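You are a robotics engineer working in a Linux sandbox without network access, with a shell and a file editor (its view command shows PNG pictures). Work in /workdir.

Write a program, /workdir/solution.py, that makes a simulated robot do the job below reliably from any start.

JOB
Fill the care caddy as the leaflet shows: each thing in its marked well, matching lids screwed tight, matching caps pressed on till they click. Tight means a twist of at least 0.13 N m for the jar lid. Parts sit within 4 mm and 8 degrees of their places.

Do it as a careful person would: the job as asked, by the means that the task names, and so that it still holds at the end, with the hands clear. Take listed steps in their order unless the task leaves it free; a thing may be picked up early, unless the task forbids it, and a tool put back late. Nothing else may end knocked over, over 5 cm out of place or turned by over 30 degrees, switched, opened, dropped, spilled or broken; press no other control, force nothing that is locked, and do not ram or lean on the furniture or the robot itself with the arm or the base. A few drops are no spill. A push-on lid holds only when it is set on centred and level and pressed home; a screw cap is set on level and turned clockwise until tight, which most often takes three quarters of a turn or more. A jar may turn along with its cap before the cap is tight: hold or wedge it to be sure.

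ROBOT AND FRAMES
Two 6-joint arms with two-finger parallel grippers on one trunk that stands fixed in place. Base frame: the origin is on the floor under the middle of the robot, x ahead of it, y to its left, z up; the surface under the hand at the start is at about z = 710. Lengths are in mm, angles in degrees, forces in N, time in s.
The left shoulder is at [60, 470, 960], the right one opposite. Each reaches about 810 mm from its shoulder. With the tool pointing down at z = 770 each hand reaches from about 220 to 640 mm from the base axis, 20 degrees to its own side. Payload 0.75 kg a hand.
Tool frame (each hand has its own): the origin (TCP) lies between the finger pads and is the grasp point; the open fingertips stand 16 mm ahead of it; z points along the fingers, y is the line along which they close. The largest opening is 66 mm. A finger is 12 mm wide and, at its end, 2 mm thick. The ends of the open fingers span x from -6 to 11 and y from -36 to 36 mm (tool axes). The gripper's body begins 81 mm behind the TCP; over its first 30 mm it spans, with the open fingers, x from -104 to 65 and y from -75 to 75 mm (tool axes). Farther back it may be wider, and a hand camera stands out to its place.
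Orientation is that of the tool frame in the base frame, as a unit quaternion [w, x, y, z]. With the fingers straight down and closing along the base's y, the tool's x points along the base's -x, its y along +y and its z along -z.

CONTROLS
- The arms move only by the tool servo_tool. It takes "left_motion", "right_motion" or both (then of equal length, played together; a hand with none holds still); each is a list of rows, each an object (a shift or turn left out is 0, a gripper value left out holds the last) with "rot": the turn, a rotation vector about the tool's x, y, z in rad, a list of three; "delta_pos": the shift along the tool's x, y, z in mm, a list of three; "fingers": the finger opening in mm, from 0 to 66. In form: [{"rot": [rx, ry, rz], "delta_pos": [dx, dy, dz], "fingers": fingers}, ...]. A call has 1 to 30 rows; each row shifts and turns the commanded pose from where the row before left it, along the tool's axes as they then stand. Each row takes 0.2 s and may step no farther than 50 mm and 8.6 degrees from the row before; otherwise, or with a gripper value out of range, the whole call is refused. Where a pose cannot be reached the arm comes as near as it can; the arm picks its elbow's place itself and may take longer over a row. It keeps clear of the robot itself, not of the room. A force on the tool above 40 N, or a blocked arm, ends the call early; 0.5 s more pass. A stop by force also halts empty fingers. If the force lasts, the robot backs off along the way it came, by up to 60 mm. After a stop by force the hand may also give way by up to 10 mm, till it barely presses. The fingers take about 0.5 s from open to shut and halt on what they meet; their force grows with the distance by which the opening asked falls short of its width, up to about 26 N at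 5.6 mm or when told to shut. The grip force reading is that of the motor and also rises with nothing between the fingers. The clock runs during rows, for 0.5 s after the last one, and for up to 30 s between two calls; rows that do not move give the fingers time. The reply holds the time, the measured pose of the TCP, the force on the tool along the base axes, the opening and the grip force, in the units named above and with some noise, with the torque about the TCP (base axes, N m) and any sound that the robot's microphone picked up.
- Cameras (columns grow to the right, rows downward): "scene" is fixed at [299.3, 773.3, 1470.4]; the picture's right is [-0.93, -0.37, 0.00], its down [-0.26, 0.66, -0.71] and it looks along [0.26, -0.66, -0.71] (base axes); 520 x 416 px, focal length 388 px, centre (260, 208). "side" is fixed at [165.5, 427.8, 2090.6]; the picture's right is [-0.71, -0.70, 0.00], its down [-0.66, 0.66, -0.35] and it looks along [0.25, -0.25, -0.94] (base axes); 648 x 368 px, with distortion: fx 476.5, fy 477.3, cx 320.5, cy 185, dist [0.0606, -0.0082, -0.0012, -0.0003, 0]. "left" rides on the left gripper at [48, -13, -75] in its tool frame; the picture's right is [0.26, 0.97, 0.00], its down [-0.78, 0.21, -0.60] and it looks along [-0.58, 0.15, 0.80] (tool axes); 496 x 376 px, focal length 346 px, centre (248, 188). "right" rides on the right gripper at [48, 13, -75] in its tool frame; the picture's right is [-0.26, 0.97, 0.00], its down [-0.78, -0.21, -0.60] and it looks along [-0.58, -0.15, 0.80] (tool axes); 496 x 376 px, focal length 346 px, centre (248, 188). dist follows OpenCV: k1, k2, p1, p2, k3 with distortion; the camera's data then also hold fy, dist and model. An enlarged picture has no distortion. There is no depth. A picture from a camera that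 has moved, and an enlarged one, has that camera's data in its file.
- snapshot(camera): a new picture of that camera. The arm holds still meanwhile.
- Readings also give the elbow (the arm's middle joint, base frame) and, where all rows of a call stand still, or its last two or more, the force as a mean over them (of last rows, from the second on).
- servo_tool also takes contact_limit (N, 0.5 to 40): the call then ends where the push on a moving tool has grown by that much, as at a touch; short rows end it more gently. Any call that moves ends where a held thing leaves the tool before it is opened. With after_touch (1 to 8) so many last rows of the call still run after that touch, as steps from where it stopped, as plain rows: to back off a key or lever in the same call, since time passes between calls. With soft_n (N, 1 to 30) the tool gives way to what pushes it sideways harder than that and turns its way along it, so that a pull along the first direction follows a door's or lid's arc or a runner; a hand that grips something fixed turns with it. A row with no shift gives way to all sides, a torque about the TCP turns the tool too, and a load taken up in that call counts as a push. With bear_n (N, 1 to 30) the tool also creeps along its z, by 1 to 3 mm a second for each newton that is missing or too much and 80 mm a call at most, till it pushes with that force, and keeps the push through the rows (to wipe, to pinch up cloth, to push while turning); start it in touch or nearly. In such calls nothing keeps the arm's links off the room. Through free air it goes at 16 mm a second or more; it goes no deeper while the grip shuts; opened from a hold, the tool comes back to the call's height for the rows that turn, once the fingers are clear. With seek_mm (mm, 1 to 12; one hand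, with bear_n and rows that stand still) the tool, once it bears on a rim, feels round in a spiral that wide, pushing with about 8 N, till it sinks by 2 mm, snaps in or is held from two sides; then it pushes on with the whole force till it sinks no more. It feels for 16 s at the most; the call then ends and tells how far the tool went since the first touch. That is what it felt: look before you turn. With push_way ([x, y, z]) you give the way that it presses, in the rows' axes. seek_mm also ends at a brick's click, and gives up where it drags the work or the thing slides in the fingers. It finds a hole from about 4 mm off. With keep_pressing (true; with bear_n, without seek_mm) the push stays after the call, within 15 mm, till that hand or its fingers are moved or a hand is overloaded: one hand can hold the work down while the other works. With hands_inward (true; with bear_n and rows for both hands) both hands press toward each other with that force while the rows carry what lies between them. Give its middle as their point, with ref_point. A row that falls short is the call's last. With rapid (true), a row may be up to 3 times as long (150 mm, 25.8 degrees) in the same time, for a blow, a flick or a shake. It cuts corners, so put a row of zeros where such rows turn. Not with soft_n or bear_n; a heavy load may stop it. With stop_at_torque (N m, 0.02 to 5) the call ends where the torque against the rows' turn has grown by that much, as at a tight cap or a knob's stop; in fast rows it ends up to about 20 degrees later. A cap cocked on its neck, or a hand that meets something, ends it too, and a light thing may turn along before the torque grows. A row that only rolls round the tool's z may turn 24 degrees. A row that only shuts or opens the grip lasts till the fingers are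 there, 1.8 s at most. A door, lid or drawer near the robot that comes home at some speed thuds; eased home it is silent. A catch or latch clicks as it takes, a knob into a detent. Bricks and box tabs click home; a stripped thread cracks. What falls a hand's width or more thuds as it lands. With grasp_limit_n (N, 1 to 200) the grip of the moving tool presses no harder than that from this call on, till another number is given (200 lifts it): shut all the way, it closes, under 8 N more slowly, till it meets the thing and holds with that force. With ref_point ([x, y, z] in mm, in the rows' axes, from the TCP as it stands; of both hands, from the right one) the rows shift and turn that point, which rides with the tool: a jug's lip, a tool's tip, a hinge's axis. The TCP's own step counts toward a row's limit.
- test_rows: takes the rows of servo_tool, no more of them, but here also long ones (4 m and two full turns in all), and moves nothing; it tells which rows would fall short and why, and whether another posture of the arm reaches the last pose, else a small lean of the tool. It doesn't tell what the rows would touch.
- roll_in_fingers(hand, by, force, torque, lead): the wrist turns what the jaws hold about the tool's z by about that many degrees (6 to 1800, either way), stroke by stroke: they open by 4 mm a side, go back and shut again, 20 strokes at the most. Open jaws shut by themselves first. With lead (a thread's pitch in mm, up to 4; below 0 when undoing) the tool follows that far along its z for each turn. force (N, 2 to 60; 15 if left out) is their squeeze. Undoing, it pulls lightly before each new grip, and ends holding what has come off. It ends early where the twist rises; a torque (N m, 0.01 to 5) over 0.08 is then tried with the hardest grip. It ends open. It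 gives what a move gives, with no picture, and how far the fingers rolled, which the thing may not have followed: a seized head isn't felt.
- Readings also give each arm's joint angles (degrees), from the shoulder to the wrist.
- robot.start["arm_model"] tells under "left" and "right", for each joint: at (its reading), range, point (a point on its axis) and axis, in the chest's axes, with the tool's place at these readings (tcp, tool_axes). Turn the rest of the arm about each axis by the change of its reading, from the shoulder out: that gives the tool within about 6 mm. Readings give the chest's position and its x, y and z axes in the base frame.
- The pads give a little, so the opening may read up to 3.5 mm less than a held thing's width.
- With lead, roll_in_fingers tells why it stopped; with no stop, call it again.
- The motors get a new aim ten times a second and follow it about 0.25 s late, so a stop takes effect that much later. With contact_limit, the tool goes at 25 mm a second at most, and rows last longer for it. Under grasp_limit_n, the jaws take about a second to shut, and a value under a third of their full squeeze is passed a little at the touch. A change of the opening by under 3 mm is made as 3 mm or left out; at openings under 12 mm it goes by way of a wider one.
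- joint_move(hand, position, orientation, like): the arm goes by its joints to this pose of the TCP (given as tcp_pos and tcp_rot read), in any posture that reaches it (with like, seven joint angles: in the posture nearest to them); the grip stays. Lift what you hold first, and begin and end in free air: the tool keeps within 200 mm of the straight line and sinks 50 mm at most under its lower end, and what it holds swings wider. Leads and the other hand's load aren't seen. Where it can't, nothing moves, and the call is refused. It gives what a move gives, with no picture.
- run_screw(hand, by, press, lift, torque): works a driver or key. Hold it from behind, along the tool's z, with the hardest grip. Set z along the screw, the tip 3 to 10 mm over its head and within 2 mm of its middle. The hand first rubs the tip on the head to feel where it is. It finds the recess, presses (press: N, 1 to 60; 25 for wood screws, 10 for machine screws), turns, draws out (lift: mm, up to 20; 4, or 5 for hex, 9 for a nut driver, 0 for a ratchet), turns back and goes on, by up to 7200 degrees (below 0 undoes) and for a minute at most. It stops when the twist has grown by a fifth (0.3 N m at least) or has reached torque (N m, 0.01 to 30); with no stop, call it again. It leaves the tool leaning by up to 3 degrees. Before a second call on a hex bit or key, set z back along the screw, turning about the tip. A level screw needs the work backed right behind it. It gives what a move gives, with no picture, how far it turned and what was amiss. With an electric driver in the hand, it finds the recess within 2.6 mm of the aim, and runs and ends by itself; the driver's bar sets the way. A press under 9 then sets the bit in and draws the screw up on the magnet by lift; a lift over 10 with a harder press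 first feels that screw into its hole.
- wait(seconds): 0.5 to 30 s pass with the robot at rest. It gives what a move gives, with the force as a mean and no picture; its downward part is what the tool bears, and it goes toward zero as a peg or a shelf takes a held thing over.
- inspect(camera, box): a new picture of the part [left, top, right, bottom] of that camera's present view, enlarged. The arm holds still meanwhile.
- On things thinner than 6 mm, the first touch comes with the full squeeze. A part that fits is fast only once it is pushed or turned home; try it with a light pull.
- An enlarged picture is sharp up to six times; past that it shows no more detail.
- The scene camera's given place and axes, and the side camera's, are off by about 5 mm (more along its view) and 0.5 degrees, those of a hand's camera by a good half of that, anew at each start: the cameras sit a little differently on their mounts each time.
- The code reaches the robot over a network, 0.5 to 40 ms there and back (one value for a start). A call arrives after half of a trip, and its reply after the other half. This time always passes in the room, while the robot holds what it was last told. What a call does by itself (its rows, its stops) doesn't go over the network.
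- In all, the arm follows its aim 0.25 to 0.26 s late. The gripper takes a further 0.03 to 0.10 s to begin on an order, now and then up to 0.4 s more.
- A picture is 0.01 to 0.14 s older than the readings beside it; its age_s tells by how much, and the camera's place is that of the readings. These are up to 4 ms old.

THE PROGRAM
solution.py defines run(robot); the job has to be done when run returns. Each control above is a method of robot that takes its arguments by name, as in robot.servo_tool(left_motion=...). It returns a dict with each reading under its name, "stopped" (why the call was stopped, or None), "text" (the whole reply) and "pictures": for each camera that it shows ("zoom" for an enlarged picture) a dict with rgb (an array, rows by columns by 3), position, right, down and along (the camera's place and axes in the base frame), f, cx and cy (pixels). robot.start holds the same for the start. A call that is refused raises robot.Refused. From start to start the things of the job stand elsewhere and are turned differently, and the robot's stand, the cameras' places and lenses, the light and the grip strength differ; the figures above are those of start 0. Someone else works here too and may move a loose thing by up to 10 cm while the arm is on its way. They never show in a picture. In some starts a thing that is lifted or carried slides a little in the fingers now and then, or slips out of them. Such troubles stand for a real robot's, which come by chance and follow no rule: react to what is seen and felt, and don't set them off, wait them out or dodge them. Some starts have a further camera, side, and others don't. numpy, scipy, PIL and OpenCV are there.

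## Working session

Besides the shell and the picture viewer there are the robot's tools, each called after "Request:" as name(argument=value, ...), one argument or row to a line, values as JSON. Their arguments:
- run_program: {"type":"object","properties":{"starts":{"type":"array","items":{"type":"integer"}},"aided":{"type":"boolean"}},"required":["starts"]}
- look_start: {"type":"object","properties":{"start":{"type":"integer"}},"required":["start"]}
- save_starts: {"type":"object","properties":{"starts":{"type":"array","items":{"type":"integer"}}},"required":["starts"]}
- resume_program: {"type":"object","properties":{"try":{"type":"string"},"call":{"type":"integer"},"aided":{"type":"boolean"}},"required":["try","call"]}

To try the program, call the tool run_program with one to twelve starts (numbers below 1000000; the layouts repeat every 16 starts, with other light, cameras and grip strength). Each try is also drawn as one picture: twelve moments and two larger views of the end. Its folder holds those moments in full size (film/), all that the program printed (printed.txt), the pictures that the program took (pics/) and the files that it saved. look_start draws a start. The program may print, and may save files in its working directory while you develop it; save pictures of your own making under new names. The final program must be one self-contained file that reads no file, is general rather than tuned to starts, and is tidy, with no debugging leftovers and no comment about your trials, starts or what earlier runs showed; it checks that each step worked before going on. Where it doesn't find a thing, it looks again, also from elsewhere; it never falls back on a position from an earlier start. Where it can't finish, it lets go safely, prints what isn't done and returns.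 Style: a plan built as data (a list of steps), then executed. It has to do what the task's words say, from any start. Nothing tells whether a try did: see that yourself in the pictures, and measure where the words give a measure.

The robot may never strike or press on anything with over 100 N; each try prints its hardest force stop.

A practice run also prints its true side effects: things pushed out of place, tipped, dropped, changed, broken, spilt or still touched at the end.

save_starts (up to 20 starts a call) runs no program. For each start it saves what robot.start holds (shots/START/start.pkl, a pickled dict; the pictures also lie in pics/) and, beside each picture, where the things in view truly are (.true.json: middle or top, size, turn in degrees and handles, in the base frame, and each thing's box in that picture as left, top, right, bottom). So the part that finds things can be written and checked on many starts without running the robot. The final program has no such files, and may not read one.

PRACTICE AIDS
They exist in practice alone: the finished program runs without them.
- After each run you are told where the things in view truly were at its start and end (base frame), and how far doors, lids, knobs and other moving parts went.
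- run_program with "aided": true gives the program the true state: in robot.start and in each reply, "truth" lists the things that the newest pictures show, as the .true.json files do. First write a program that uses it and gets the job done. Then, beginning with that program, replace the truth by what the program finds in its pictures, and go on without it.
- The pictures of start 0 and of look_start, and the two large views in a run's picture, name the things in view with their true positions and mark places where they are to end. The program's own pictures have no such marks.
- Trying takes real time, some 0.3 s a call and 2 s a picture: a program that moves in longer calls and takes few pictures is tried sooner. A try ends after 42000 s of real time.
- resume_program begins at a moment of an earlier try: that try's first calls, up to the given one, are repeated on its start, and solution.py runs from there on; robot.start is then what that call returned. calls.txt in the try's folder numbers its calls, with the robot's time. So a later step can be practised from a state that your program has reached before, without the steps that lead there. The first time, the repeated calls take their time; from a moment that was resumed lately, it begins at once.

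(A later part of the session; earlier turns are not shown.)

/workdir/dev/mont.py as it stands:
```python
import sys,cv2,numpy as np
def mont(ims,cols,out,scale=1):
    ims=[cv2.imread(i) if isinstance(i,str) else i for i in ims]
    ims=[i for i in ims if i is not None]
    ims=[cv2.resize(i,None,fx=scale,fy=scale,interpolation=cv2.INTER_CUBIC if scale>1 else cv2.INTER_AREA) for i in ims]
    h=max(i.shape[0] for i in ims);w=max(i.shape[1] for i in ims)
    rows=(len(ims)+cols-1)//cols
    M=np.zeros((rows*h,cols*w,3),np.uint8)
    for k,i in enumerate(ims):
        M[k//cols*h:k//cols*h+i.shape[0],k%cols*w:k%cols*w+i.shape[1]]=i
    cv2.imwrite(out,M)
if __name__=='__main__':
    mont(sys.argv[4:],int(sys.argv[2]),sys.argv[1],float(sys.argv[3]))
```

View /workdir/v/a.png

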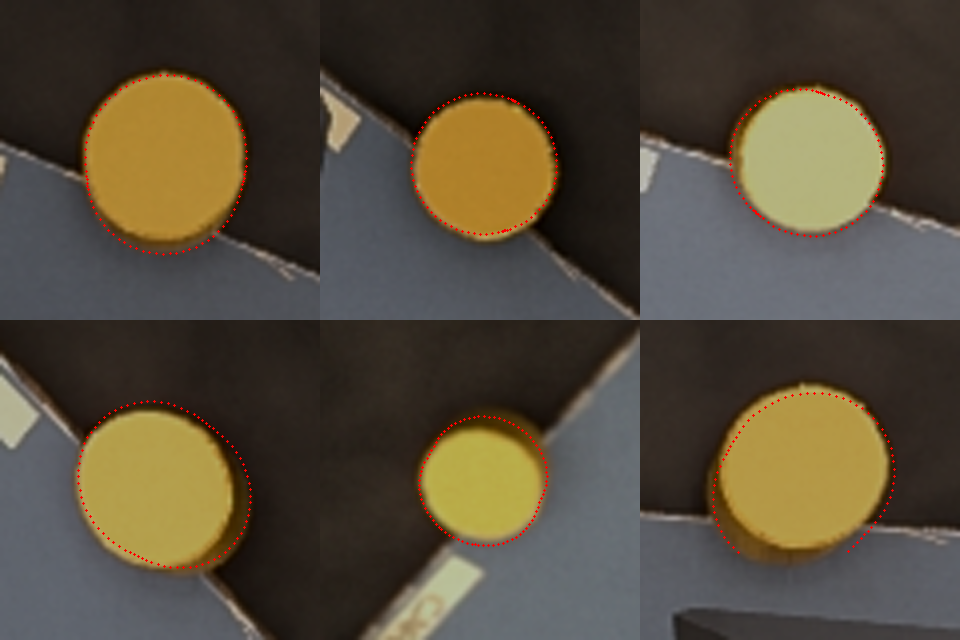

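```bash
cd /workdir; sed -n '/SAVE 286/,/SAVE 639/p' runs/036_start232/log.txt | grep -v "      in\|   caddy True\|travel\|held" | cut -c1-220 | head -90; D=runs/036_start232/d; python3 dev/mont.py v/a.png 3 1 $D/0300_grip.jpg $D/0316_found.jpg $D/0319_check.jpg $D/0323_check.jpg $D/0332_grip.jpg $D/0336_grip.jpg $D/0339_grip.jpg $D/0400_grip.jpg $D/0416_place.jpg
```

```text
[286 414] SAVE 286 purple lid
[286 414] hop purple lid left lean 5.0 open 58.0 None 2.2
[290 426]    caddy None 0 [0 0] [515.89  49.95 -90.09]
[290 426] check purple lid 0.72 [0.76 0.91] [-0.68 -0.63  0.29] [-0.01  0.   -0.23]
[296 433] at grasp [-0.95 -1.52  1.04] 2.8
[298 435] closed 36.2 38 28.9 [-0.95 -1.43  0.95]
[300 436] grip 0.69 foot [-0.11  0.12 -0.21] turn [-0.01 -0.   -0.02] w 36.2
[316 466] in place purple lid 0.49 [0.55 0.83] [ 1.81 -0.9   1.63] 0.06
[316 466]    open jar 0.72
[316 466] find purple lid 0.64 [461.24 122.48 751.03] [-0. -0. -1.]
[316 466] hop purple lid left lean -35.0 open 58.0 [ 296.  -165.   729.1] 41.11
[319 494] check purple lid 0.46 [0.49 0.91] [ -1.61  -1.01 -14.04] [ 15.18 179.34   0.  ]
[319 494] hop purple lid left lean 0.01 open 58.0 None 2.23
[323 504] check purple lid 0.55 [0.63 0.8 ] [ 0.45 -1.37  0.17] [-0.    0.    0.06]
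[328 509] at grasp [-1.03  1.25 -0.45] 3.1
[330 511] closed 35.3 38 29.0 [-2.25  1.4  -1.55]
[332 512] grip 0.43 foot [0.22 0.22 0.01] turn [-0.02  0.   -0.05] w 35.3
[336 522] grip 0.52 foot [-3.63  0.34 -7.38] turn [  0.1  -28.95  -0.05] w 35.3
[339 526] grip 0.61 foot [-0.13  0.05  0.13] turn [0.01 0.02 0.  ] w 35.3
[341 528]       sink [ 0.39  0.59 18.65] 3.6 2.3
[342 529]       sink [ 0.21  0.35 15.14] 3.3 2.3
[343 529]       sink [-1.16 -0.22 10.31] 3.4 2.3
[344 530]       sink [-1.54 -0.84  8.48] 6.7 2.3
[346 532]       sink [-0.75 -2.53  7.12] 10.3 5.0
[347 532]    stuck off [-0.24 -2.61  7.02] rot [-0.34 -0.06 -0.17] F [-3.7  0.6  8.9] M [-0.06  0.16 -0.02] lag [-0.62  1.35 -0.09 -0.37 -0.21 -0.39] w 35.0
[351 536] grip 0.62 foot [-0.1  -0.09 -0.22] turn [-0.03 -0.13  0.03] w 35.0
[353 538]       sink [-1.69  1.81 17.3 ] 4.2 3.2
[354 539]       sink [-1.2   1.85 12.37] 2.7 3.2
[355 540]       sink [0.25 0.79 8.47] 4.8 3.2
[356 540]       sink [ 1.1  -0.43  8.2 ] 7.9 3.2
[358 542]       sink [ 0.79 -1.93  7.07] 9.3 5.0
[359 542]    stuck off [ 0.57 -2.11  7.02] rot [ 0.03  0.12 -0.01] F [-7.3  2.1  7.4] M [-0.09 -0.15  0.08] lag [-0.21  1.11 -0.1  -0.49 -0.01 -0.57] w 35.0
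[363 546] grip 0.63 foot [ 0.03 -0.03 -0.09] turn [-0.01 -0.14  0.01] w 35.0
[365 548]       sink [-0.55  0.47 18.9 ] 3.6 3.4
[366 549]       sink [-1.29  0.78 14.54] 3.4 3.4
[367 550]       sink [ 1.56  0.89 10.28] 3.5 3.4
[368 550]       sink [0.21 0.62 8.41] 7.1 3.4
[370 552]       sink [-0.03 -0.26  7.75] 10.5 5.0
[371 552]    stuck off [-0.16 -0.57  7.57] rot [-0.18 -0.03 -0.06] F [-7.   4.   8.5] M [ 0.03  0.07 -0.01] lag [ 0.22  1.4  -0.45 -0.42 -0.13 -0.12] w 35.0
[375 556] grip 0.64 foot [-0.04  0.02 -0.02] turn [ 0.01 -0.1   0.01] w 35.0
[377 558]       sink [-1.53  1.83 17.07] 3.5 2.7
[378 559]       sink [-0.52  0.44 13.82] 3.9 2.7
[379 559]       sink [0.89 0.29 8.98] 3.6 2.7
[380 560]       sink [ 1.67 -0.23  8.25] 5.4 2.7
[381 561]       sink [ 1.7  -1.2   8.04] 9.8 2.7
[383 562]       sink [ 1.69 -1.52  7.57] 10.6 5.0
[384 563]    stuck off [ 2.94 -1.79  7.47] rot [-0.38 -0.02  0.01] F [-2.2 -0.3  9.3] M [-0.07 -0.11 -0.01] lag [-0.02  1.31  0.19 -1.13  0.31  0.12] w 35.0
[388 567] grip 0.62 foot [-0.06  0.02  0.04] turn [ 0.02 -0.07  0.  ] w 35.0
[390 568]       sink [-3.28  1.91 16.65] 3.4 3.0
[391 569]       sink [-1.73  1.03 11.55] 4.2 3.0
[392 570]       sink [ 0.78 -0.36  8.11] 3.9 3.0
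[393 571]       sink [ 2.15 -1.83  7.5 ] 7.4 3.0
[395 572]       sink [ 1.   -2.02  7.2 ] 8.3 5.0
[396 573]    stuck off [-0.31 -1.07  7.1 ] rot [-0.36  0.07 -0.11] F [ 2.7 -2.4  6. ] M [-0.03  0.09 -0.05] lag [-0.27  0.81  0.74 -0.53 -0.29  0.04] w 35.0
[400 577] grip 0.62 foot [-0.01 -0.05 -0.05] turn [-0.01 -0.1   0.02] w 35.0
[402 579]       sink [-1.69  0.39 18.78] 3.7 3.0
[403 579]       sink [-2.3   0.89 13.4 ] 3.5 3.0
[404 580]       sink [-0.48 -0.45  9.83] 3.3 3.0
[405 581]       sink [-1.01 -0.34  6.75] 4.5 3.0
[406 582]       sink [ 0.03 -1.91  6.3 ] 10.0 3.0
[406 582]    lowered off [ 0.03 -3.69  6.3 ] rot [-0.18 -0.23 -0.36] F [-10.9   5.6  10. ] M [-0.04  0.08 -0.03] lag [-0.08  1.22 -0.43  0.01 -0.85 -0.4 ] w 35.0
[407 590] turned 100.44 of 245 M [ 0.03 -0.09  0.3 ] F [-23.4  11.5   8.6] off [-9.54 -5.18 -3.48] 35.0
[409 592] TROUBLE purple lid the left arm cannot reach there
[413 597] stroke left 0.0 245
[416 604]    caddy None 25 [189 137] [516.6   50.32 -89.99]
[416 604] in place purple lid 0.22 [0.25 0.8 ] [ 1.45 -0.17  1.17] 0.52
[416 604]    open jar 0.05
[421 609] at grasp [0.77 0.6  0.17] 2.8
[423 613] closed 11.0 38 29.2 [ 2.5  -1.61  2.94]
[426 618] TROUBLE purple lid the fingers missed it
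[430 623] stroke left 0.0 245
[433 625]    caddy None 25 [163 126] [516.6   50.32 -89.99]
[433 625] in place purple lid 0.05 [0.06 0.76] [-0.27 -0.79  1.47] 0.09
[433 625]    open jar 0.03
[433 625] TROUBLE purple lid it does not sit in its place
[446 645] in place purple lid 0.29 [0.32 0.88] [-0.6  -0.62  0.79] 0.15
[446 645]    open jar 0.44
[446 645] find purple lid 0.65 [458.02 165.98 751.  ] [-0.  0. -1.]
[446 645] hop purple lid left lean -45.0 open 58.0 [ 296.  -165.   729.1] 38.99
[450 672] check purple lid 0.63 [0.67 0.91] [-0.15  0.17  0.04] [-0.01  0.    0.56]
[455 677] at grasp [-0.25 -0.34 -0.42] 4.3
[457 680] closed 37.1 38 28.9 [ 0.41 -1.27 -0.71]
[459 681] grip 0.44 foot [-0.19  0.17  0.07] turn [-0.01  0.    0.  ] w 37.1
[463 690] grip 0.47 foot [2.81 0.29 0.6 ] turn [ -0.01 -35.62   0.06] w 37.0
[463 690]    caddy None 0 [0 0] [526.37  44.42 -93.5 ]
[466 714] grip 0.57 foot [-0.28 -0.06  0.31] turn [0.02 0.06 0.12] w 37.0
[468 716]       sink [ 0.14 -0.66  9.14] 2.3 2.7
[469 717]       sink [-1.35 -0.09  4.94] 3.5 2.7
[470 718]       sink [-1.48 -0.63  0.93] 3.7 2.7
[471 719]       sink [-1.06 -1.06 -2.67] 3.1 2.7
```

View /workdir/v/a.png

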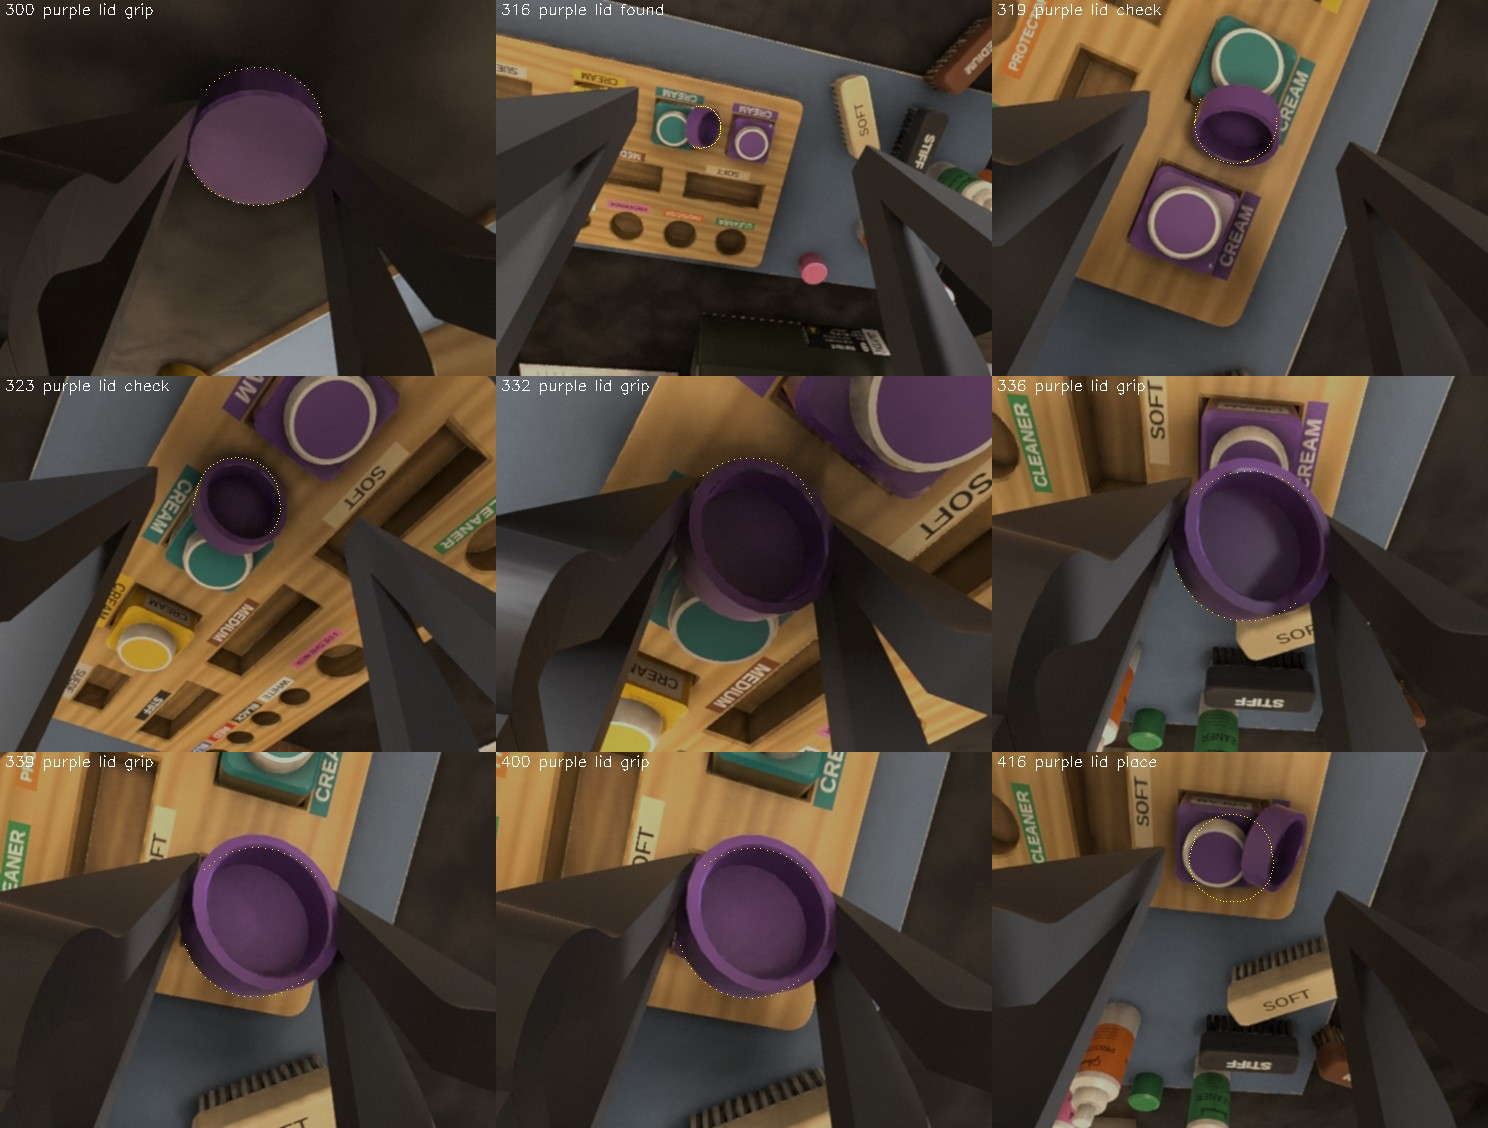

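```bash
cd /workdir; cat src/3_arm.py; cat dev/ed.py
```

```text
# ---------------------------------------------------------------- the arms

UPPER_ARM, FOREARM, HAND = np.array([59.55, 0.0, 300.0]), 300.0, 199.75
JOINT_LOW = np.array([-170.0, -100.0, 18.0, -150.0, 8.0, -170.0])
JOINT_HIGH = np.array([170.0, 68.5, 170.0, 150.0, 122.0, 170.0])
JOINT_PLAY = np.array([0.16, 0.75, 0.28, 0.13, 0.08, 0.32])   # a moving joint trails its command by this
JOINT_FINE = np.array([0.04, 0.25, 0.12, 0.15, 0.15, 0.25])   # errors too small to be worth correcting
OPEN = 66.0


class Arm:
    """One arm: its calibrated kinematics, and moves that allow for the friction in its joints."""

    def __init__(self, robot, side):
        self.robot, self.side = robot, side
        self.sign = -1 if side == "left" else 1
        self.shoulder = np.array([60.0, -470.0 * self.sign, 960.0])
        self.errors = np.zeros(15)   # base shift, joint offsets, camera shift and turn
        self.gain = np.ones(3)   # evens out the camera's brightness and colour cast
        self.lag = np.zeros(6)
        self.load, self.grip = None, None   # the part held, and its pose in the tool frame
        self.hop, self.origin = None, None   # its errand, and the tool's pose when it was taken up
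        self.clicked = False
        self.read(robot.start)
        picture = robot.start["pictures"][side]
        self.given_mount = inverse(self.reading) @ camera_pose(picture)

    # Kinematics

    def chain(self, q):
        """Ideal tool pose, and a point on and the direction of each joint's axis."""
        s = self.sign
        R1 = rot_z(s * q[0])
        R2 = R1 @ rot_y(q[1])
        R3 = R2 @ rot_y(q[2])
        R4 = R3 @ rot_z(s * q[3])
        R5 = R4 @ rot_y(q[4])
        elbow = self.shoulder + R2 @ UPPER_ARM
        wrist = elbow + FOREARM * R3[:, 2]
        T = pose(wrist + HAND * R5[:, 2], R5 @ rot_z(s * q[5]))
        points = np.array([self.shoulder, self.shoulder, elbow, wrist, wrist, wrist])
        return T, points, np.array([s * UP, R1[:, 1], R1[:, 1], s * R3[:, 2], R4[:, 1], s * R5[:, 2]])

    def jacobian(self, q):
        """Shift (mm) and turn (rad) of the tool in base axes for each degree of each joint."""
        T, points, axes = self.chain(q)
        return np.r_[np.cross(axes, T[:3, 3] - points).T, axes.T] * math.radians(1)

    def tool_at(self, q):
        return shifted(self.chain(q + self.errors[3:9])[0], self.errors[:3])

    def joints_for(self, T):
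        """The joint readings at which the tool truly has each pose, and how far they keep from their limits."""
        R = T[..., :3, :3]
        x, y, z = np.moveaxis(T[..., :3, 3] - HAND * R[..., 2] - self.shoulder - self.errors[:3], -1, 0)
        upper, crank = norm(UPPER_ARM), math.atan2(UPPER_ARM[0], UPPER_ARM[2])
        bend = np.arccos(np.clip((x * x + y * y + z * z - upper ** 2 - FOREARM ** 2) / (2 * upper * FOREARM), -1, 1))
        waist = np.arctan2(y, x)
        lift = np.arctan2(np.hypot(x, y), z) - crank - np.arctan2(FOREARM * np.sin(bend), upper + FOREARM * np.cos(bend))
        cw, sw, cp, sp = np.cos(waist), np.sin(waist), np.cos(lift + bend + crank), np.sin(lift + bend + crank)
        forearm = np.array([[cw * cp, sw * cp, -sp], [-sw, cw, 0 * cw], [cw * sp, sw * sp, cp]])
        W = np.moveaxis(forearm, (0, 1), (-2, -1)) @ R
        q = np.stack([self.sign * waist, lift, bend + crank, self.sign * np.arctan2(W[..., 1, 2], W[..., 0, 2]),
                      np.arccos(np.clip(W[..., 2, 2], -1, 1)), self.sign * np.arctan2(W[..., 2, 1], -W[..., 2, 0])], -1)
        q = np.degrees(q) - self.errors[3:9]
        return q, np.minimum(q - JOINT_LOW, JOINT_HIGH - q).min(-1)

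    def solve(self, T, slack=0.0):
        q, room = self.joints_for(T)
        return q if room > slack else None

    def reach(self, T):
        q = self.solve(T, -4)
        if q is None:
            raise Trouble(f"the {self.side} arm cannot reach there")
        return q

    def raised(self, q, rise, back=0):
        """Joint readings with the tool higher by rise, and drawn back as far as its reach demands."""
        T = self.tool_at(q)
        inward = unit((self.shoulder - T[:3, 3]) * [1, 1, 0])
        options = (self.solve(shifted(T, rise * UP + way * inward)) for way in range(back, 200, 8))
        return next((high for high in options if high is not None), q)

    @property
    def tool(self):
        return self.tool_at(self.q)

    @property
    def mount(self):
        return nudged(self.given_mount, self.errors[9:])

    @property
    def has_lost_load(self):
        return self.load is not None and self.width < 6

    # Readings

    def read(self, reply):
        """Take in a reply; the tool's pose is read more finely than the joints and refines them."""
        key = self.side + "_"
        q = np.delete(reply[key + "joint angles"], 2)
        R = Rotation.from_quat(np.roll(reply[key + "tcp_rot"], -1)).as_matrix()
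        self.reading = pose(reply[key + "tcp_pos"], R)
        T = self.chain(q)[0]
        weight = np.array([1, 1, 1, 80, 80, 80.0])
        J = self.jacobian(q) * weight[:, None]
        miss = np.r_[self.reading[:3, 3] - T[:3, 3], rot_vector(R @ T[:3, :3].T)] * weight
        self.q = q + np.linalg.solve(J.T @ J + 3 * np.eye(6), J.T @ miss)
        self.width = reply[key + "width"]
        self.squeeze = reply[key + "finger_force"]
        self.force = np.array(reply.get(key + "mean force", reply[key + "ft_force"]))
        self.moment = np.array(reply[key + "moment"])
        self.stopped = reply.get("stopped")
        self.clicked |= any(sound in str(reply.get("heard")) for sound in ("click", "snap"))
        self.reply = reply  #dbg

    # Moves

    def play(self, commands, fingers=None, **options):
        """Lead the commanded joints through these values, a row or more each; the fingers move halfway."""
        rows, ends = [], []
        for before, after in zip([self.q + self.lag, *commands], commands):
            step = step_between(self.chain(before)[0], self.chain(after)[0])
            marks = np.linspace(before, after, 2 + int(max(norm(step[:3]) / 40, math.degrees(norm(step[3:])) / 7.5)))
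            for A, B in zip(marks, marks[1:]):
                step = step_between(self.chain(A)[0], self.chain(B)[0])
                rows.append({"delta_pos": step[:3].tolist(), "rot": step[3:].tolist()})
                ends.append(B)
        if fingers is not None:
            rows[(len(rows) - 1) // 2]["fingers"] = float(np.clip(fingers, 0, OPEN))
        for first in range(0, len(rows), 30):
            try:
                self.read(self.robot.servo_tool(**{self.side + "_motion": rows[first:first + 30]}, **options))
            except self.robot.Refused as refusal:
                raise Trouble(f"a move was refused: {refusal}") from refusal
            if self.stopped:
                self.lag = np.zeros(6)
                return False
            self.lag = ends[first:first + 30][-1] - self.q
        return True

    def forget_lag(self):
        """In free air no joint trails its command by more than its play."""
        self.lag = np.clip(self.lag, -JOINT_PLAY, JOINT_PLAY)

    def follow(self, route, fingers=None, free=True, **options):
        """Go through the joint readings of the route; each command leads its joint by the play."""
        commands, lag, anchor, start = [], self.lag, self.q, self.q
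        for q in route:
            going = np.abs(q - anchor) > JOINT_FINE
            lag = np.where(going, np.sign(q - anchor) * JOINT_PLAY, lag)
            anchor = np.where(going, q, anchor)
            commands.append(q + lag)
        arrived = self.play(commands, fingers, **options)
        if arrived and free:
            self.lag = np.where(np.abs(self.q - start) > 4 * JOINT_FINE, lag, self.lag)
            self.forget_lag()
        return arrived

    def paced(self, route, pace):
        """Rows along a route of joint readings: at most pace mm each, easing in and out."""
        route = np.array([self.q, *route])
        tools = [self.chain(q)[0] for q in route]
        steps = np.array([step_between(A, B) for A, B in zip(tools, tools[1:])])
        cost = np.maximum.reduce([norm(steps[:, :3]) / pace, np.degrees(norm(steps[:, 3:])) / 5.5,
                                  np.abs(np.diff(route, axis=0)).max(1) / 7]) + 1e-6
        total = cost.sum()
        count = math.ceil(total) + (2 if total > 2 else 0)
        speed = np.minimum(1, np.minimum(np.arange(1, count + 1), np.arange(count, 0, -1)) / 3)
        marks = np.cumsum(speed) / speed.sum() * total
        return [np.array([np.interp(m, np.r_[0, np.cumsum(cost)], route[:, j]) for j in range(6)]) for m in marks]

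    def line(self, poses):
        """Joint readings along the straight ways from here through the poses."""
        route = []
        for A, B in zip([self.tool, *poses], poses):
            step = step_between(A, B)
            count = 1 + int(norm(step[:3]) / 12 + math.degrees(norm(step[3:])) / 6)
            route += [self.reach(blend(A, B, k / count)) for k in range(1, count + 1)]
        return route

    def go(self, route, pace=28.0, **options):
        if not self.follow(self.paced(route, pace), **options):
            raise Trouble(f"the {self.side} arm was stopped: {self.stopped}")

    def slide(self, poses, pace=12.0, **options):
        self.go(self.line(poses), pace, **options)

    def lift(self, height):
        self.go([self.raised(self.q, rise) for rise in np.linspace(0, height, 5)[1:]], 12)

    def miss(self, T, point):
        """How far a point of the tool lies from where pose T would put it."""
        return apply(self.tool, point) - apply(T, point)

    def steer(self, T, point, down):
        """One short step down, which also brings the tool's point over its place in T, and its axes in line.

        The shoulder sticks when it turns back, so on the way down the other joints make up for it.
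        """
        J, tool = self.jacobian(self.q + self.errors[3:9]), self.tool
        J[:3] += np.cross(J[3:].T, tool[:3, :3] @ point).T
        wish = np.r_[-np.clip(self.miss(T, point)[:2], -4, 4), -down, rot_vector(T[:3, :3] @ tool[:3, :3].T)]
        weighted = J.T * np.repeat([1, 75 ** 2], 3)
        for shoulder in (0.7, 1e6):
            step = np.linalg.solve(weighted @ J + np.diag([0.1, shoulder, 0.7, 0.1, 0.1, 0.1]), weighted @ wish)
            if step[1] >= 0 or down < 0:
                break
        if not self.play([self.q + self.lag + step]):
            raise Trouble(f"the {self.side} arm was stopped: {self.stopped}")

    def sink(self, T, point, floor, push=3.5):
        """Come down toward pose T step by step; returns whether the tool came to bear on something above the floor."""
        idle = np.clip(self.force[2], 2.0, 5.0)
        for _ in range(25):
            height = self.miss(T, point)[2]
            if height < floor + 1:
                break
            self.steer(T, point, min(4, height - floor + 1))
            log('      sink', self.miss(T, point), self.force[2], idle)  #dbg
            if self.force[2] > idle + push:
                return True
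        return False

    def press(self, T, point, floor, limit):
        """Push down, keeping the point over its place, till it clicks, sinks to the floor or meets the limit."""
        for _ in range(40):
            if self.clicked or self.force[2] > limit or self.miss(T, point)[2] < floor:
                break
            self.steer(T, point, 3)
            log('      press', self.miss(T, point), self.force, self.clicked)  #dbg

    def ease(self):
        """Stop pushing, so that the hand does not jump when it lets go."""
        self.play([self.q + self.lag / 2, self.q])

    def set_fingers(self, width, **options):
        self.play([self.q + self.lag] * 2, width, **options)

    def rest(self, seconds=0.5):
        before = self.q + self.lag
        self.read(self.robot.wait(seconds=seconds))
        self.lag = before - self.q


def camera_pose(picture):
    U, _, Vt = np.linalg.svd(np.c_[picture["right"], picture["down"], picture["along"]])
    return pose(picture["position"], U @ Vt)


def finger_corners(width, side, margin=0.0):
    """Corners of one finger and of its carriage, in the tool frame."""
    sections = [(16, -1.5, 9, 2), (0, -8, 13.5, 9), (-20, -16, 18, 19), (-36, -22, 27, 25), (-50, -27, 29, 27),
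                (-60, -24, 22, 27), (-73, -24, 22, 27)]
    return np.array([(x, side * (width / 2 + y), z + (margin if z == 16 else 0))
                     for z, low, high, thick in sections
                     for x in (low - margin, high + margin)
                     for y in ((16 - z) * 0.06 - margin, thick + margin)])


def box_points(x, y, z, step=18.0):
    axes = [np.linspace(low, high, 2 + int((high - low) / step)) for low, high in (x, y, z)]
    return np.array(list(product(*axes)))


BODY = np.concatenate([box_points((-27, 24), (-79, 79), (-104, -69)),      # rail
                       box_points((-112, -51), (-29, 29), (-139, -86)),    # spare camera
                       box_points((39, 71), (-27, 27), (-98, -66)),        # hand camera
                       box_points((-38, 38), (-38, 38), (-200, -135), 40)])


def hand_points(width):
    """Points all over the gripper, in the tool frame."""
    corners = np.concatenate([finger_corners(width, side).reshape(-1, 2, 2, 3) for side in (-1, 1)], 2)
    sections = np.concatenate([corners, (corners[1:] + corners[:-1]) / 2])
    return np.r_[sections.reshape(-1, 3), sections.mean(1).reshape(-1, 3), BODY]
def sub(p,a,b,n=1):
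    s=open(p).read();assert s.count(a)>=1,(p,a);open(p,'w').write(s.replace(a,b) if n==0 else s.replace(a,b,n))
def between(p,a,b,new):
    s=open(p).read();i=s.index(a);j=s.index(b,i) if b else len(s);open(p,'w').write(s[:i]+new+s[j:])
G,S,A,V,W,P,L,J=[f'/workdir/src/{n}.py' for n in '1_geometry 2_shapes 3_arm 4_views 5_world 6_plan 7_looking 8_job'.split()]
```

```bash
cd /workdir; cat src/6_plan.py; cat dev/t61.py; cat dev/t58.py
```

```text
# ---------------------------------------------------------------- choosing grasps

class Relief:
    """The height of everything on the table, as maps in which things are widened by several margins."""

    MARGINS = (1, 2, 4, 7, 11)
    CORNER, SIZE, FLOOR = np.array([0, -800]), np.array([950, 1750]), 700

    def __init__(self, solids):
        bands = []
        for shape, T in solids:
            rings = apply(T, shape.corners).reshape(len(shape.rings), -1, 3)
            for band in np.concatenate([rings[:-1], rings[1:]], 1):
                hull = cv2.convexHull(np.int32(np.round(band[:, :2] - self.CORNER)))
                bands.append((round(band[:, 2].max() - self.FLOOR), hull))
        self.maps = np.full((len(self.MARGINS), *self.SIZE[::-1]), TABLE - self.FLOOR, np.uint16)
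        for height, hull in sorted(bands, key=lambda band: band[0]):
            for heights, margin in zip(self.maps, self.MARGINS):
                cv2.fillConvexPoly(heights, hull, height)
                cv2.polylines(heights, [hull], True, height, 2 * margin)

    def clearance(self, poses, points, above=2.0):
        """For each pose, the widest margin that its points keep sideways from all they are not above."""
        counts = []
        for batch in np.array_split(poses.reshape(-1, 4, 4), 1 + poses.size // 4000):
            x, y, z = np.moveaxis(batch[:, :3, :3] @ points.T + batch[:, :3, 3:], 1, 0)
            x, y = (np.clip(np.int32(v - low + 0.5), 0, size - 1) for v, low, size in zip((x, y), self.CORNER, self.SIZE))
            counts.append((self.maps[:, y, x] < z - self.FLOOR - above).all(-1).sum(0))
        return np.r_[0, self.MARGINS][np.concatenate(counts)].reshape(poses.shape[:-2])

    def free_spots(self, radius):
        """Flat free places for setting a part down, spread over the space that both hands reach."""
        heights = self.maps[0, ::4, ::4] + self.FLOOR
        room = sum(4 * cv2.distanceTransform(np.uint8(heights == level), cv2.DIST_L2, 5) for level in (TABLE, MAT))
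        y, x = 4 * np.indices(heights.shape) + self.CORNER[::-1, None, None]
        spots = set()
        for anchor in [(280, 0), (330, 0), (380, 0), *product((280, 330), (-70, 70)), *product((330,), (-170, 170, -300, 300, 420))]:
            worth = np.minimum(room, radius + 45) - 0.5 * np.hypot(x - anchor[0], y - anchor[1])
            k = np.argmax(np.where((room > radius + 8) & (x > 255) & (x < 520), worth, -np.inf))
            spots.add((x.flat[k], y.flat[k], heights.flat[k]))
        return sorted(spots)


PAD = np.array([3.3, 0.0, 8.0])   # the middle of the pads, in the tool frame
TIPS = np.array([[-1.5, 0, 16], [9, 0, 16]])   # the corners of the fingertips
BACK, LOOK = pose([0, 0, -60]), pose([18, 0, -60])   # from a grasp: clear of the part, and with the part in full view
CLOSING = {"x": rot_z(90), "y": np.eye(3), "z": rot_x(90), "Z": rot_x(-90)}
Grasp = namedtuple("Grasp", "tool width cost")   # the tool's pose in the part's frame, and the part's width there
Hop = namedtuple("Hop", "arm grasp spin opening stop")   # stop: where the part is set down, or None for its goal


def grasps_of(shape):
    pad = PAD * [shape is not LID, 1, 1]   # a lid is turned about the wrist's own axis
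    return [Grasp(pose(point, CLOSING[axis] @ rot_y(angle)) @ pose(-pad - depth * UP), width, extra + 0.15 * rank)
            for grips, depth, extra in ((shape.grips, 0, 0), (shape.nips, 4, 2))
            for rank, (axis, point, width) in enumerate(grips) for angle in range(0, 360, 5)]


def lean_of(tool):
    return np.degrees(np.arctan2(-tool[..., 2, 0], -tool[..., 2, 2]))


class Planner:
    """Finds the next hop that takes a part toward a target: straight there, or by way of a free spot."""

    HOP_COST = 4.0

    def __init__(self, world, arms, thing, solids=None):
        self.world, self.arms, self.thing, self.shape = world, arms, thing, thing.shape
        self.relief = Relief(world.furniture() + (solids or world.solids([thing])))
        self.grasps = grasps_of(self.shape)

    def costs(self, arm, T, grasps, gaps, tilts=(np.eye(4),)):
        """For each grasp of the part at pose T: its least cost, and the part's spin and the opening for it."""
        spins = np.concatenate([tilt @ self.shape.spins for tilt in tilts])
        tools = T @ spins[:, None] @ np.array([grasp.tool for grasp in grasps])
        lean, slant = lean_of(tools), np.abs(tools[..., 2, 1])
        cost, opening = np.full(lean.shape, np.inf), np.zeros(lean.shape)
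        spin, which = np.nonzero((lean > -47) & (lean < 63) & (slant < 0.45))
        tools = tools[spin, which]
        back = tools[:, None] @ np.array([*(blend(np.eye(4), BACK, share) for share in (0, 0.3, 0.6, 1)), LOOK])
        raised = tools + (pose(45 * UP) - np.eye(4))
        q, room = arm.joints_for(np.stack([tools, back[:, -2], back[:, -1], raised], 1))
        smooth = np.ptp(q, axis=1).max(1) < 45
        base = (np.array([grasp.cost for grasp in grasps])[which] + 3 * slant[spin, which]
                + (lean[spin, which] / (25 if self.shape is LID else 45)) ** 2
                + 6 / np.maximum(room.min(1), 0.1) + (q[:, 0, 3] / 70) ** 2 + (q[:, 0, 5] / 170) ** 2)
        widths = np.array([grasp.width for grasp in grasps])[which]
        usable = smooth & (room.min(1) > 2)
        for width, gap in product(set(widths[usable]), gaps):
            these = usable & (widths == width)
            wide = min(width + 2 * gap, OPEN)
            margin = np.minimum(self.relief.clearance(back[these], hand_points(wide)).min(1), (wide - width) / 2)
            total = np.where(margin > 0, base[these] + 6 / np.maximum(margin, 1) ** 1.3, np.inf)
            at = spin[these], which[these]
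            opening[at] = np.where(total < cost[at], wide, opening[at])
            cost[at] = np.minimum(cost[at], total)
        best, every = cost.argmin(0), np.arange(len(grasps))
        return cost[best, every], spins[best], opening[best, every]

    def table(self, T, *options):
        """The costs of all grasps, for one arm after the other."""
        return [np.concatenate(x) for x in zip(*(self.costs(arm, T, self.grasps, *options) for arm in self.arms))]

    def stops(self, ways):
        """Poses in which the part may be set down on its way, with what each costs."""
        spots = self.relief.free_spots(norm(self.shape.half[:2]) if len(ways) == 1 else norm(self.shape.half))
        return [(self.shape.lying(rot_z(yaw) @ rest, spot, spot[2]), 0.0 if rest[2, 2] > 0.9 else 1.0)
                for spot in spots for rest, period in ways for yaw in range(0, max(period, 1), 30)]

    @cached_property
    def picking(self):
        """The table for taking the part up; if it stands too close to something, the fingers may tip it."""
        T, table = self.thing.T, self.table(self.thing.T, (10, 6, 3.5))
        if np.isinf(table[0].min()):
            pivot = pose([*self.thing.middle[:2], apply(T, self.shape.corners)[:, 2].max() - 12])
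            tilts = [inverse(T) @ pivot @ pose(R=about(angle)) @ inverse(pivot) @ T
                     for about, angle in product((rot_x, rot_y), (-25, -16, 16, 25))]
            table = self.table(T, (10,), tilts)
        return table

    @cached_property
    def placing(self):
        return self.table(self.world.goal(self.thing), (3.5,))[0]

    @cached_property
    def detours(self):
        """The stops, what it costs to set the part down at each with each grasp, and to go on from each."""
        ways = self.shape.rests()
        stops = self.stops(ways[:1] if self.thing.T[2, 2] > 0.7 else ways[:2 if len(ways) == 3 else 3])
        there = np.array([self.table(S, (7,))[0] + extra for S, extra in stops])
        direct, onward = np.array([self.finishing(S) for S, _ in stops]), np.inf
        for _ in range(4):
            remaining = self.HOP_COST + (there + np.minimum(direct, onward)).min(1)
            onward = (there + remaining[:, None]).min(0)
        return [S for S, _ in stops], there, remaining

    def finishing(self, T):
        """The costs of going straight from pose T to the goal; a part whose ends look alike had better be seen upright first."""
        return self.placing + 20 * (T[2, 2] < 0.7 and self.shape in (LID, CAP, ERASER))

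    def cheapest(self, targets, costs):
        """The best hop to one of the targets, given the costs from there on for each grasp; or None."""
        picking, spins, openings = self.picking
        total = picking + np.array(costs)
        if np.isinf(total.min()):
            return None
        target, k = np.unravel_index(total.argmin(), total.shape)
        arm, grasp = self.arms[k // len(self.grasps)], self.grasps[k % len(self.grasps)]
        self.total = total.min()  #dbg
        return Hop(arm, grasp, spins[k], openings[k], targets[target])

    def next_hop(self):
        """The first hop of the cheapest way from where the part is to its goal, or None."""
        direct = self.finishing(self.thing.T)
        if (self.picking[0] + direct).min() < 2 * self.HOP_COST:
            return self.cheapest([None], [direct])
        stops, there, remaining = self.detours
        return self.cheapest([None, *stops], [direct, *(there + remaining[:, None])])

    def hop_aside(self):
        """The best hop to a spot where the part is in nobody's way, or None."""
        stops, there, remaining = self.detours
        places = np.array(stops)[:, :2, 3]
        extra = np.minimum(remaining, 20) + 8 * np.exp(-((places[:, 1] - self.world.caddy[1, 3]) / 200) ** 2)
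        extra[norm(places - self.thing.middle[:2]) < 100] = np.inf
        return self.cheapest(stops, there + extra[:, None])

    def aimed(self, arm, grasp, stop):
        """The cost of setting the part down at the stop or its goal with this grasp, and the best spin for that."""
        cost, spin, _ = self.costs(arm, self.world.goal(self.thing) if stop is None else stop, [grasp], (3.5,))
        return cost[0], spin[0]

    def best_stop(self, arm, grasp):
        """The best place for setting the part down with a grasp that was not planned."""
        stops, _, remaining = self.detours
        costs = [self.aimed(arm, grasp, stop)[0] + min(rest, 99) for stop, rest in zip(stops, remaining)]
        if np.isinf(min(costs)):
            raise Trouble("there is no place to set it down")
        return stops[np.argmin(costs)]

    def stroke(self, arm, grasp):
        """The angles of the longest clockwise stroke through which this grasp can turn a lid on its jar."""
        angles, T = np.arange(0, 720, 5), shifted(self.world.goal(self.thing), 2 * UP)
        tools = np.array([T @ pose(R=rot_z(-angle)) @ grasp.tool for angle in angles])
        q, room = arm.joints_for(tools)
        above = arm.joints_for(tools @ LOOK)
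        good = (room > 3) & (above[1] > 2) & (np.abs(above[0] - q).max(1) < 45) & (np.abs(q[:, 3]) < 75)
        good &= self.relief.clearance(tools, hand_points(grasp.width + 10)) >= 4
        good[1:] &= np.abs(np.diff(q, axis=0)).max(1) < 15
        run = max(np.split(angles, np.flatnonzero(~good)), key=len)[1:]
        spare = max(len(run) - 49, 0) // 2
        return run[spare:len(run) - spare]

    def best_stroke(self):
        """The arm, grasp and angles with which a lid is best turned further."""
        def worth(arm, grasp, angles):
            return min(len(angles), 30) - 0.4 * abs(lean_of(grasp.tool)) - 10 * grasp.cost

        grasps = [grasp for grasp in self.grasps if -15 < lean_of(grasp.tool) < 55 and grasp.tool[2, 1] == 0]
        options = [(arm, grasp, self.stroke(arm, grasp)) for arm in self.arms for grasp in grasps]
        options = [option for option in options if len(option[2]) > 6]
        if not options:
            raise Trouble("no hand can turn it")
        return max(options, key=lambda option: worth(*option))

    def best_push(self):
        """The arm and tool pose with which the fingertips best press on the top of the part at its goal."""
        k, goal = self.placing.argmin(), self.world.goal(self.thing)
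        if np.isinf(self.placing[k]):
            raise Trouble("no hand can press on it")
        arm, grasp = self.arms[k // len(self.grasps)], self.grasps[k % len(self.grasps)]
        R = (goal @ self.aimed(arm, grasp, None)[1] @ grasp.tool)[:3, :3]
        tip = TIPS[np.argmin(TIPS @ R[2])]
        return arm, pose(apply(goal, self.shape.height * UP) - R @ tip, R), tip


def best_hook(world, arms, way):
    """The arm and tool pose with which shut fingers best draw the caddy that way by an empty well."""
    relief, options = Relief(world.furniture() + world.solids([CADDY])), []
    for thing, arm, lean in product(world.things.values(), arms, (0, 10, 20)):
        if thing.well and not thing.placed and thing.shape.half[1] > 13:
            well = world.goal(thing)
            spare = ((thing.shape.half[:2] - 12) / (np.abs(unit(way) @ well[:3, :2]) + 0.01)).min()
            tip = apply(well, (WELL_DEPTH - 10) * UP) + spare * unit(way)   # close to the wall that it is to pull
            R = pointing(heading(tip - arm.shoulder), lean)
            tool = pose(tip - R @ TIPS.mean(0), R)
            path = np.array([shifted(tool, share * way + rise * UP) for share in (0, 0.5, 1) for rise in (0, 45)])
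            if arm.joints_for(path)[1].min() > 4 and relief.clearance(path, hand_points(0)).min() >= 7:
                options.append((abs(np.cross(tip - world.caddy[:3, 3], unit(way))[2]) + lean / 2, arm, tool))
    if not options:
        raise Trouble("no hand can draw the caddy")
    return min(options, key=lambda option: option[0])[1:]
import sys; sys.path.insert(0,'/workdir/dev')
from off import *
import collections
fs=sorted(glob.glob('/workdir/runs/02[49]_*/d/*_check.pkl')+glob.glob('/workdir/runs/03*/d/*_check.pkl')+glob.glob('/workdir/runs/03*/d/*_turned.pkl'))
c=collections.Counter()
for f in fs:
    try: d=pickle.load(open(f,'rb'))
    except Exception: continue
    if PARTS[d['name']].shape not in (LID,CAP,ERASER,BRUSH): continue
    w,t,v,d=stored(f);T=d['T']
    if w.shows(t,T,[v])<0.2: continue
    a=w.is_reversed(t,T,[v]); b=w.is_reversed(t,T@pose(t.shape.height*UP,rot_x(180)),[v])
    c[d['name'].split()[1],round(T[2,2]),bool(a),bool(b)]+=1
    if a: print(f[14:],d['name'],round(T[2,2],1))
for k in sorted(c): print(k,c[k])
import sys; sys.path.insert(0,'/workdir/dev')
from off import *
def crop(f,size=240,span=70):
    w,t,v,d=stored(f); m=apply(d['T'],t.shape.middle); c=v.project(m); r=span/2*v.f/norm(m-v.eye)
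    M=np.array([[2*r/size,0,c[0]-r],[0,2*r/size,c[1]-r]])
    im=cv2.warpAffine(np.ascontiguousarray(v.rgb[...,::-1]),M,(size,size),flags=cv2.INTER_CUBIC|cv2.WARP_INVERSE_MAP)
    cv2.putText(im,os.path.basename(f)[:-4],(2,12),0,.4,(255,255,255)); return im
if __name__=='__main__':
    mont([crop(f) for f in sys.argv[3:]],int(sys.argv[2]),sys.argv[1])
```

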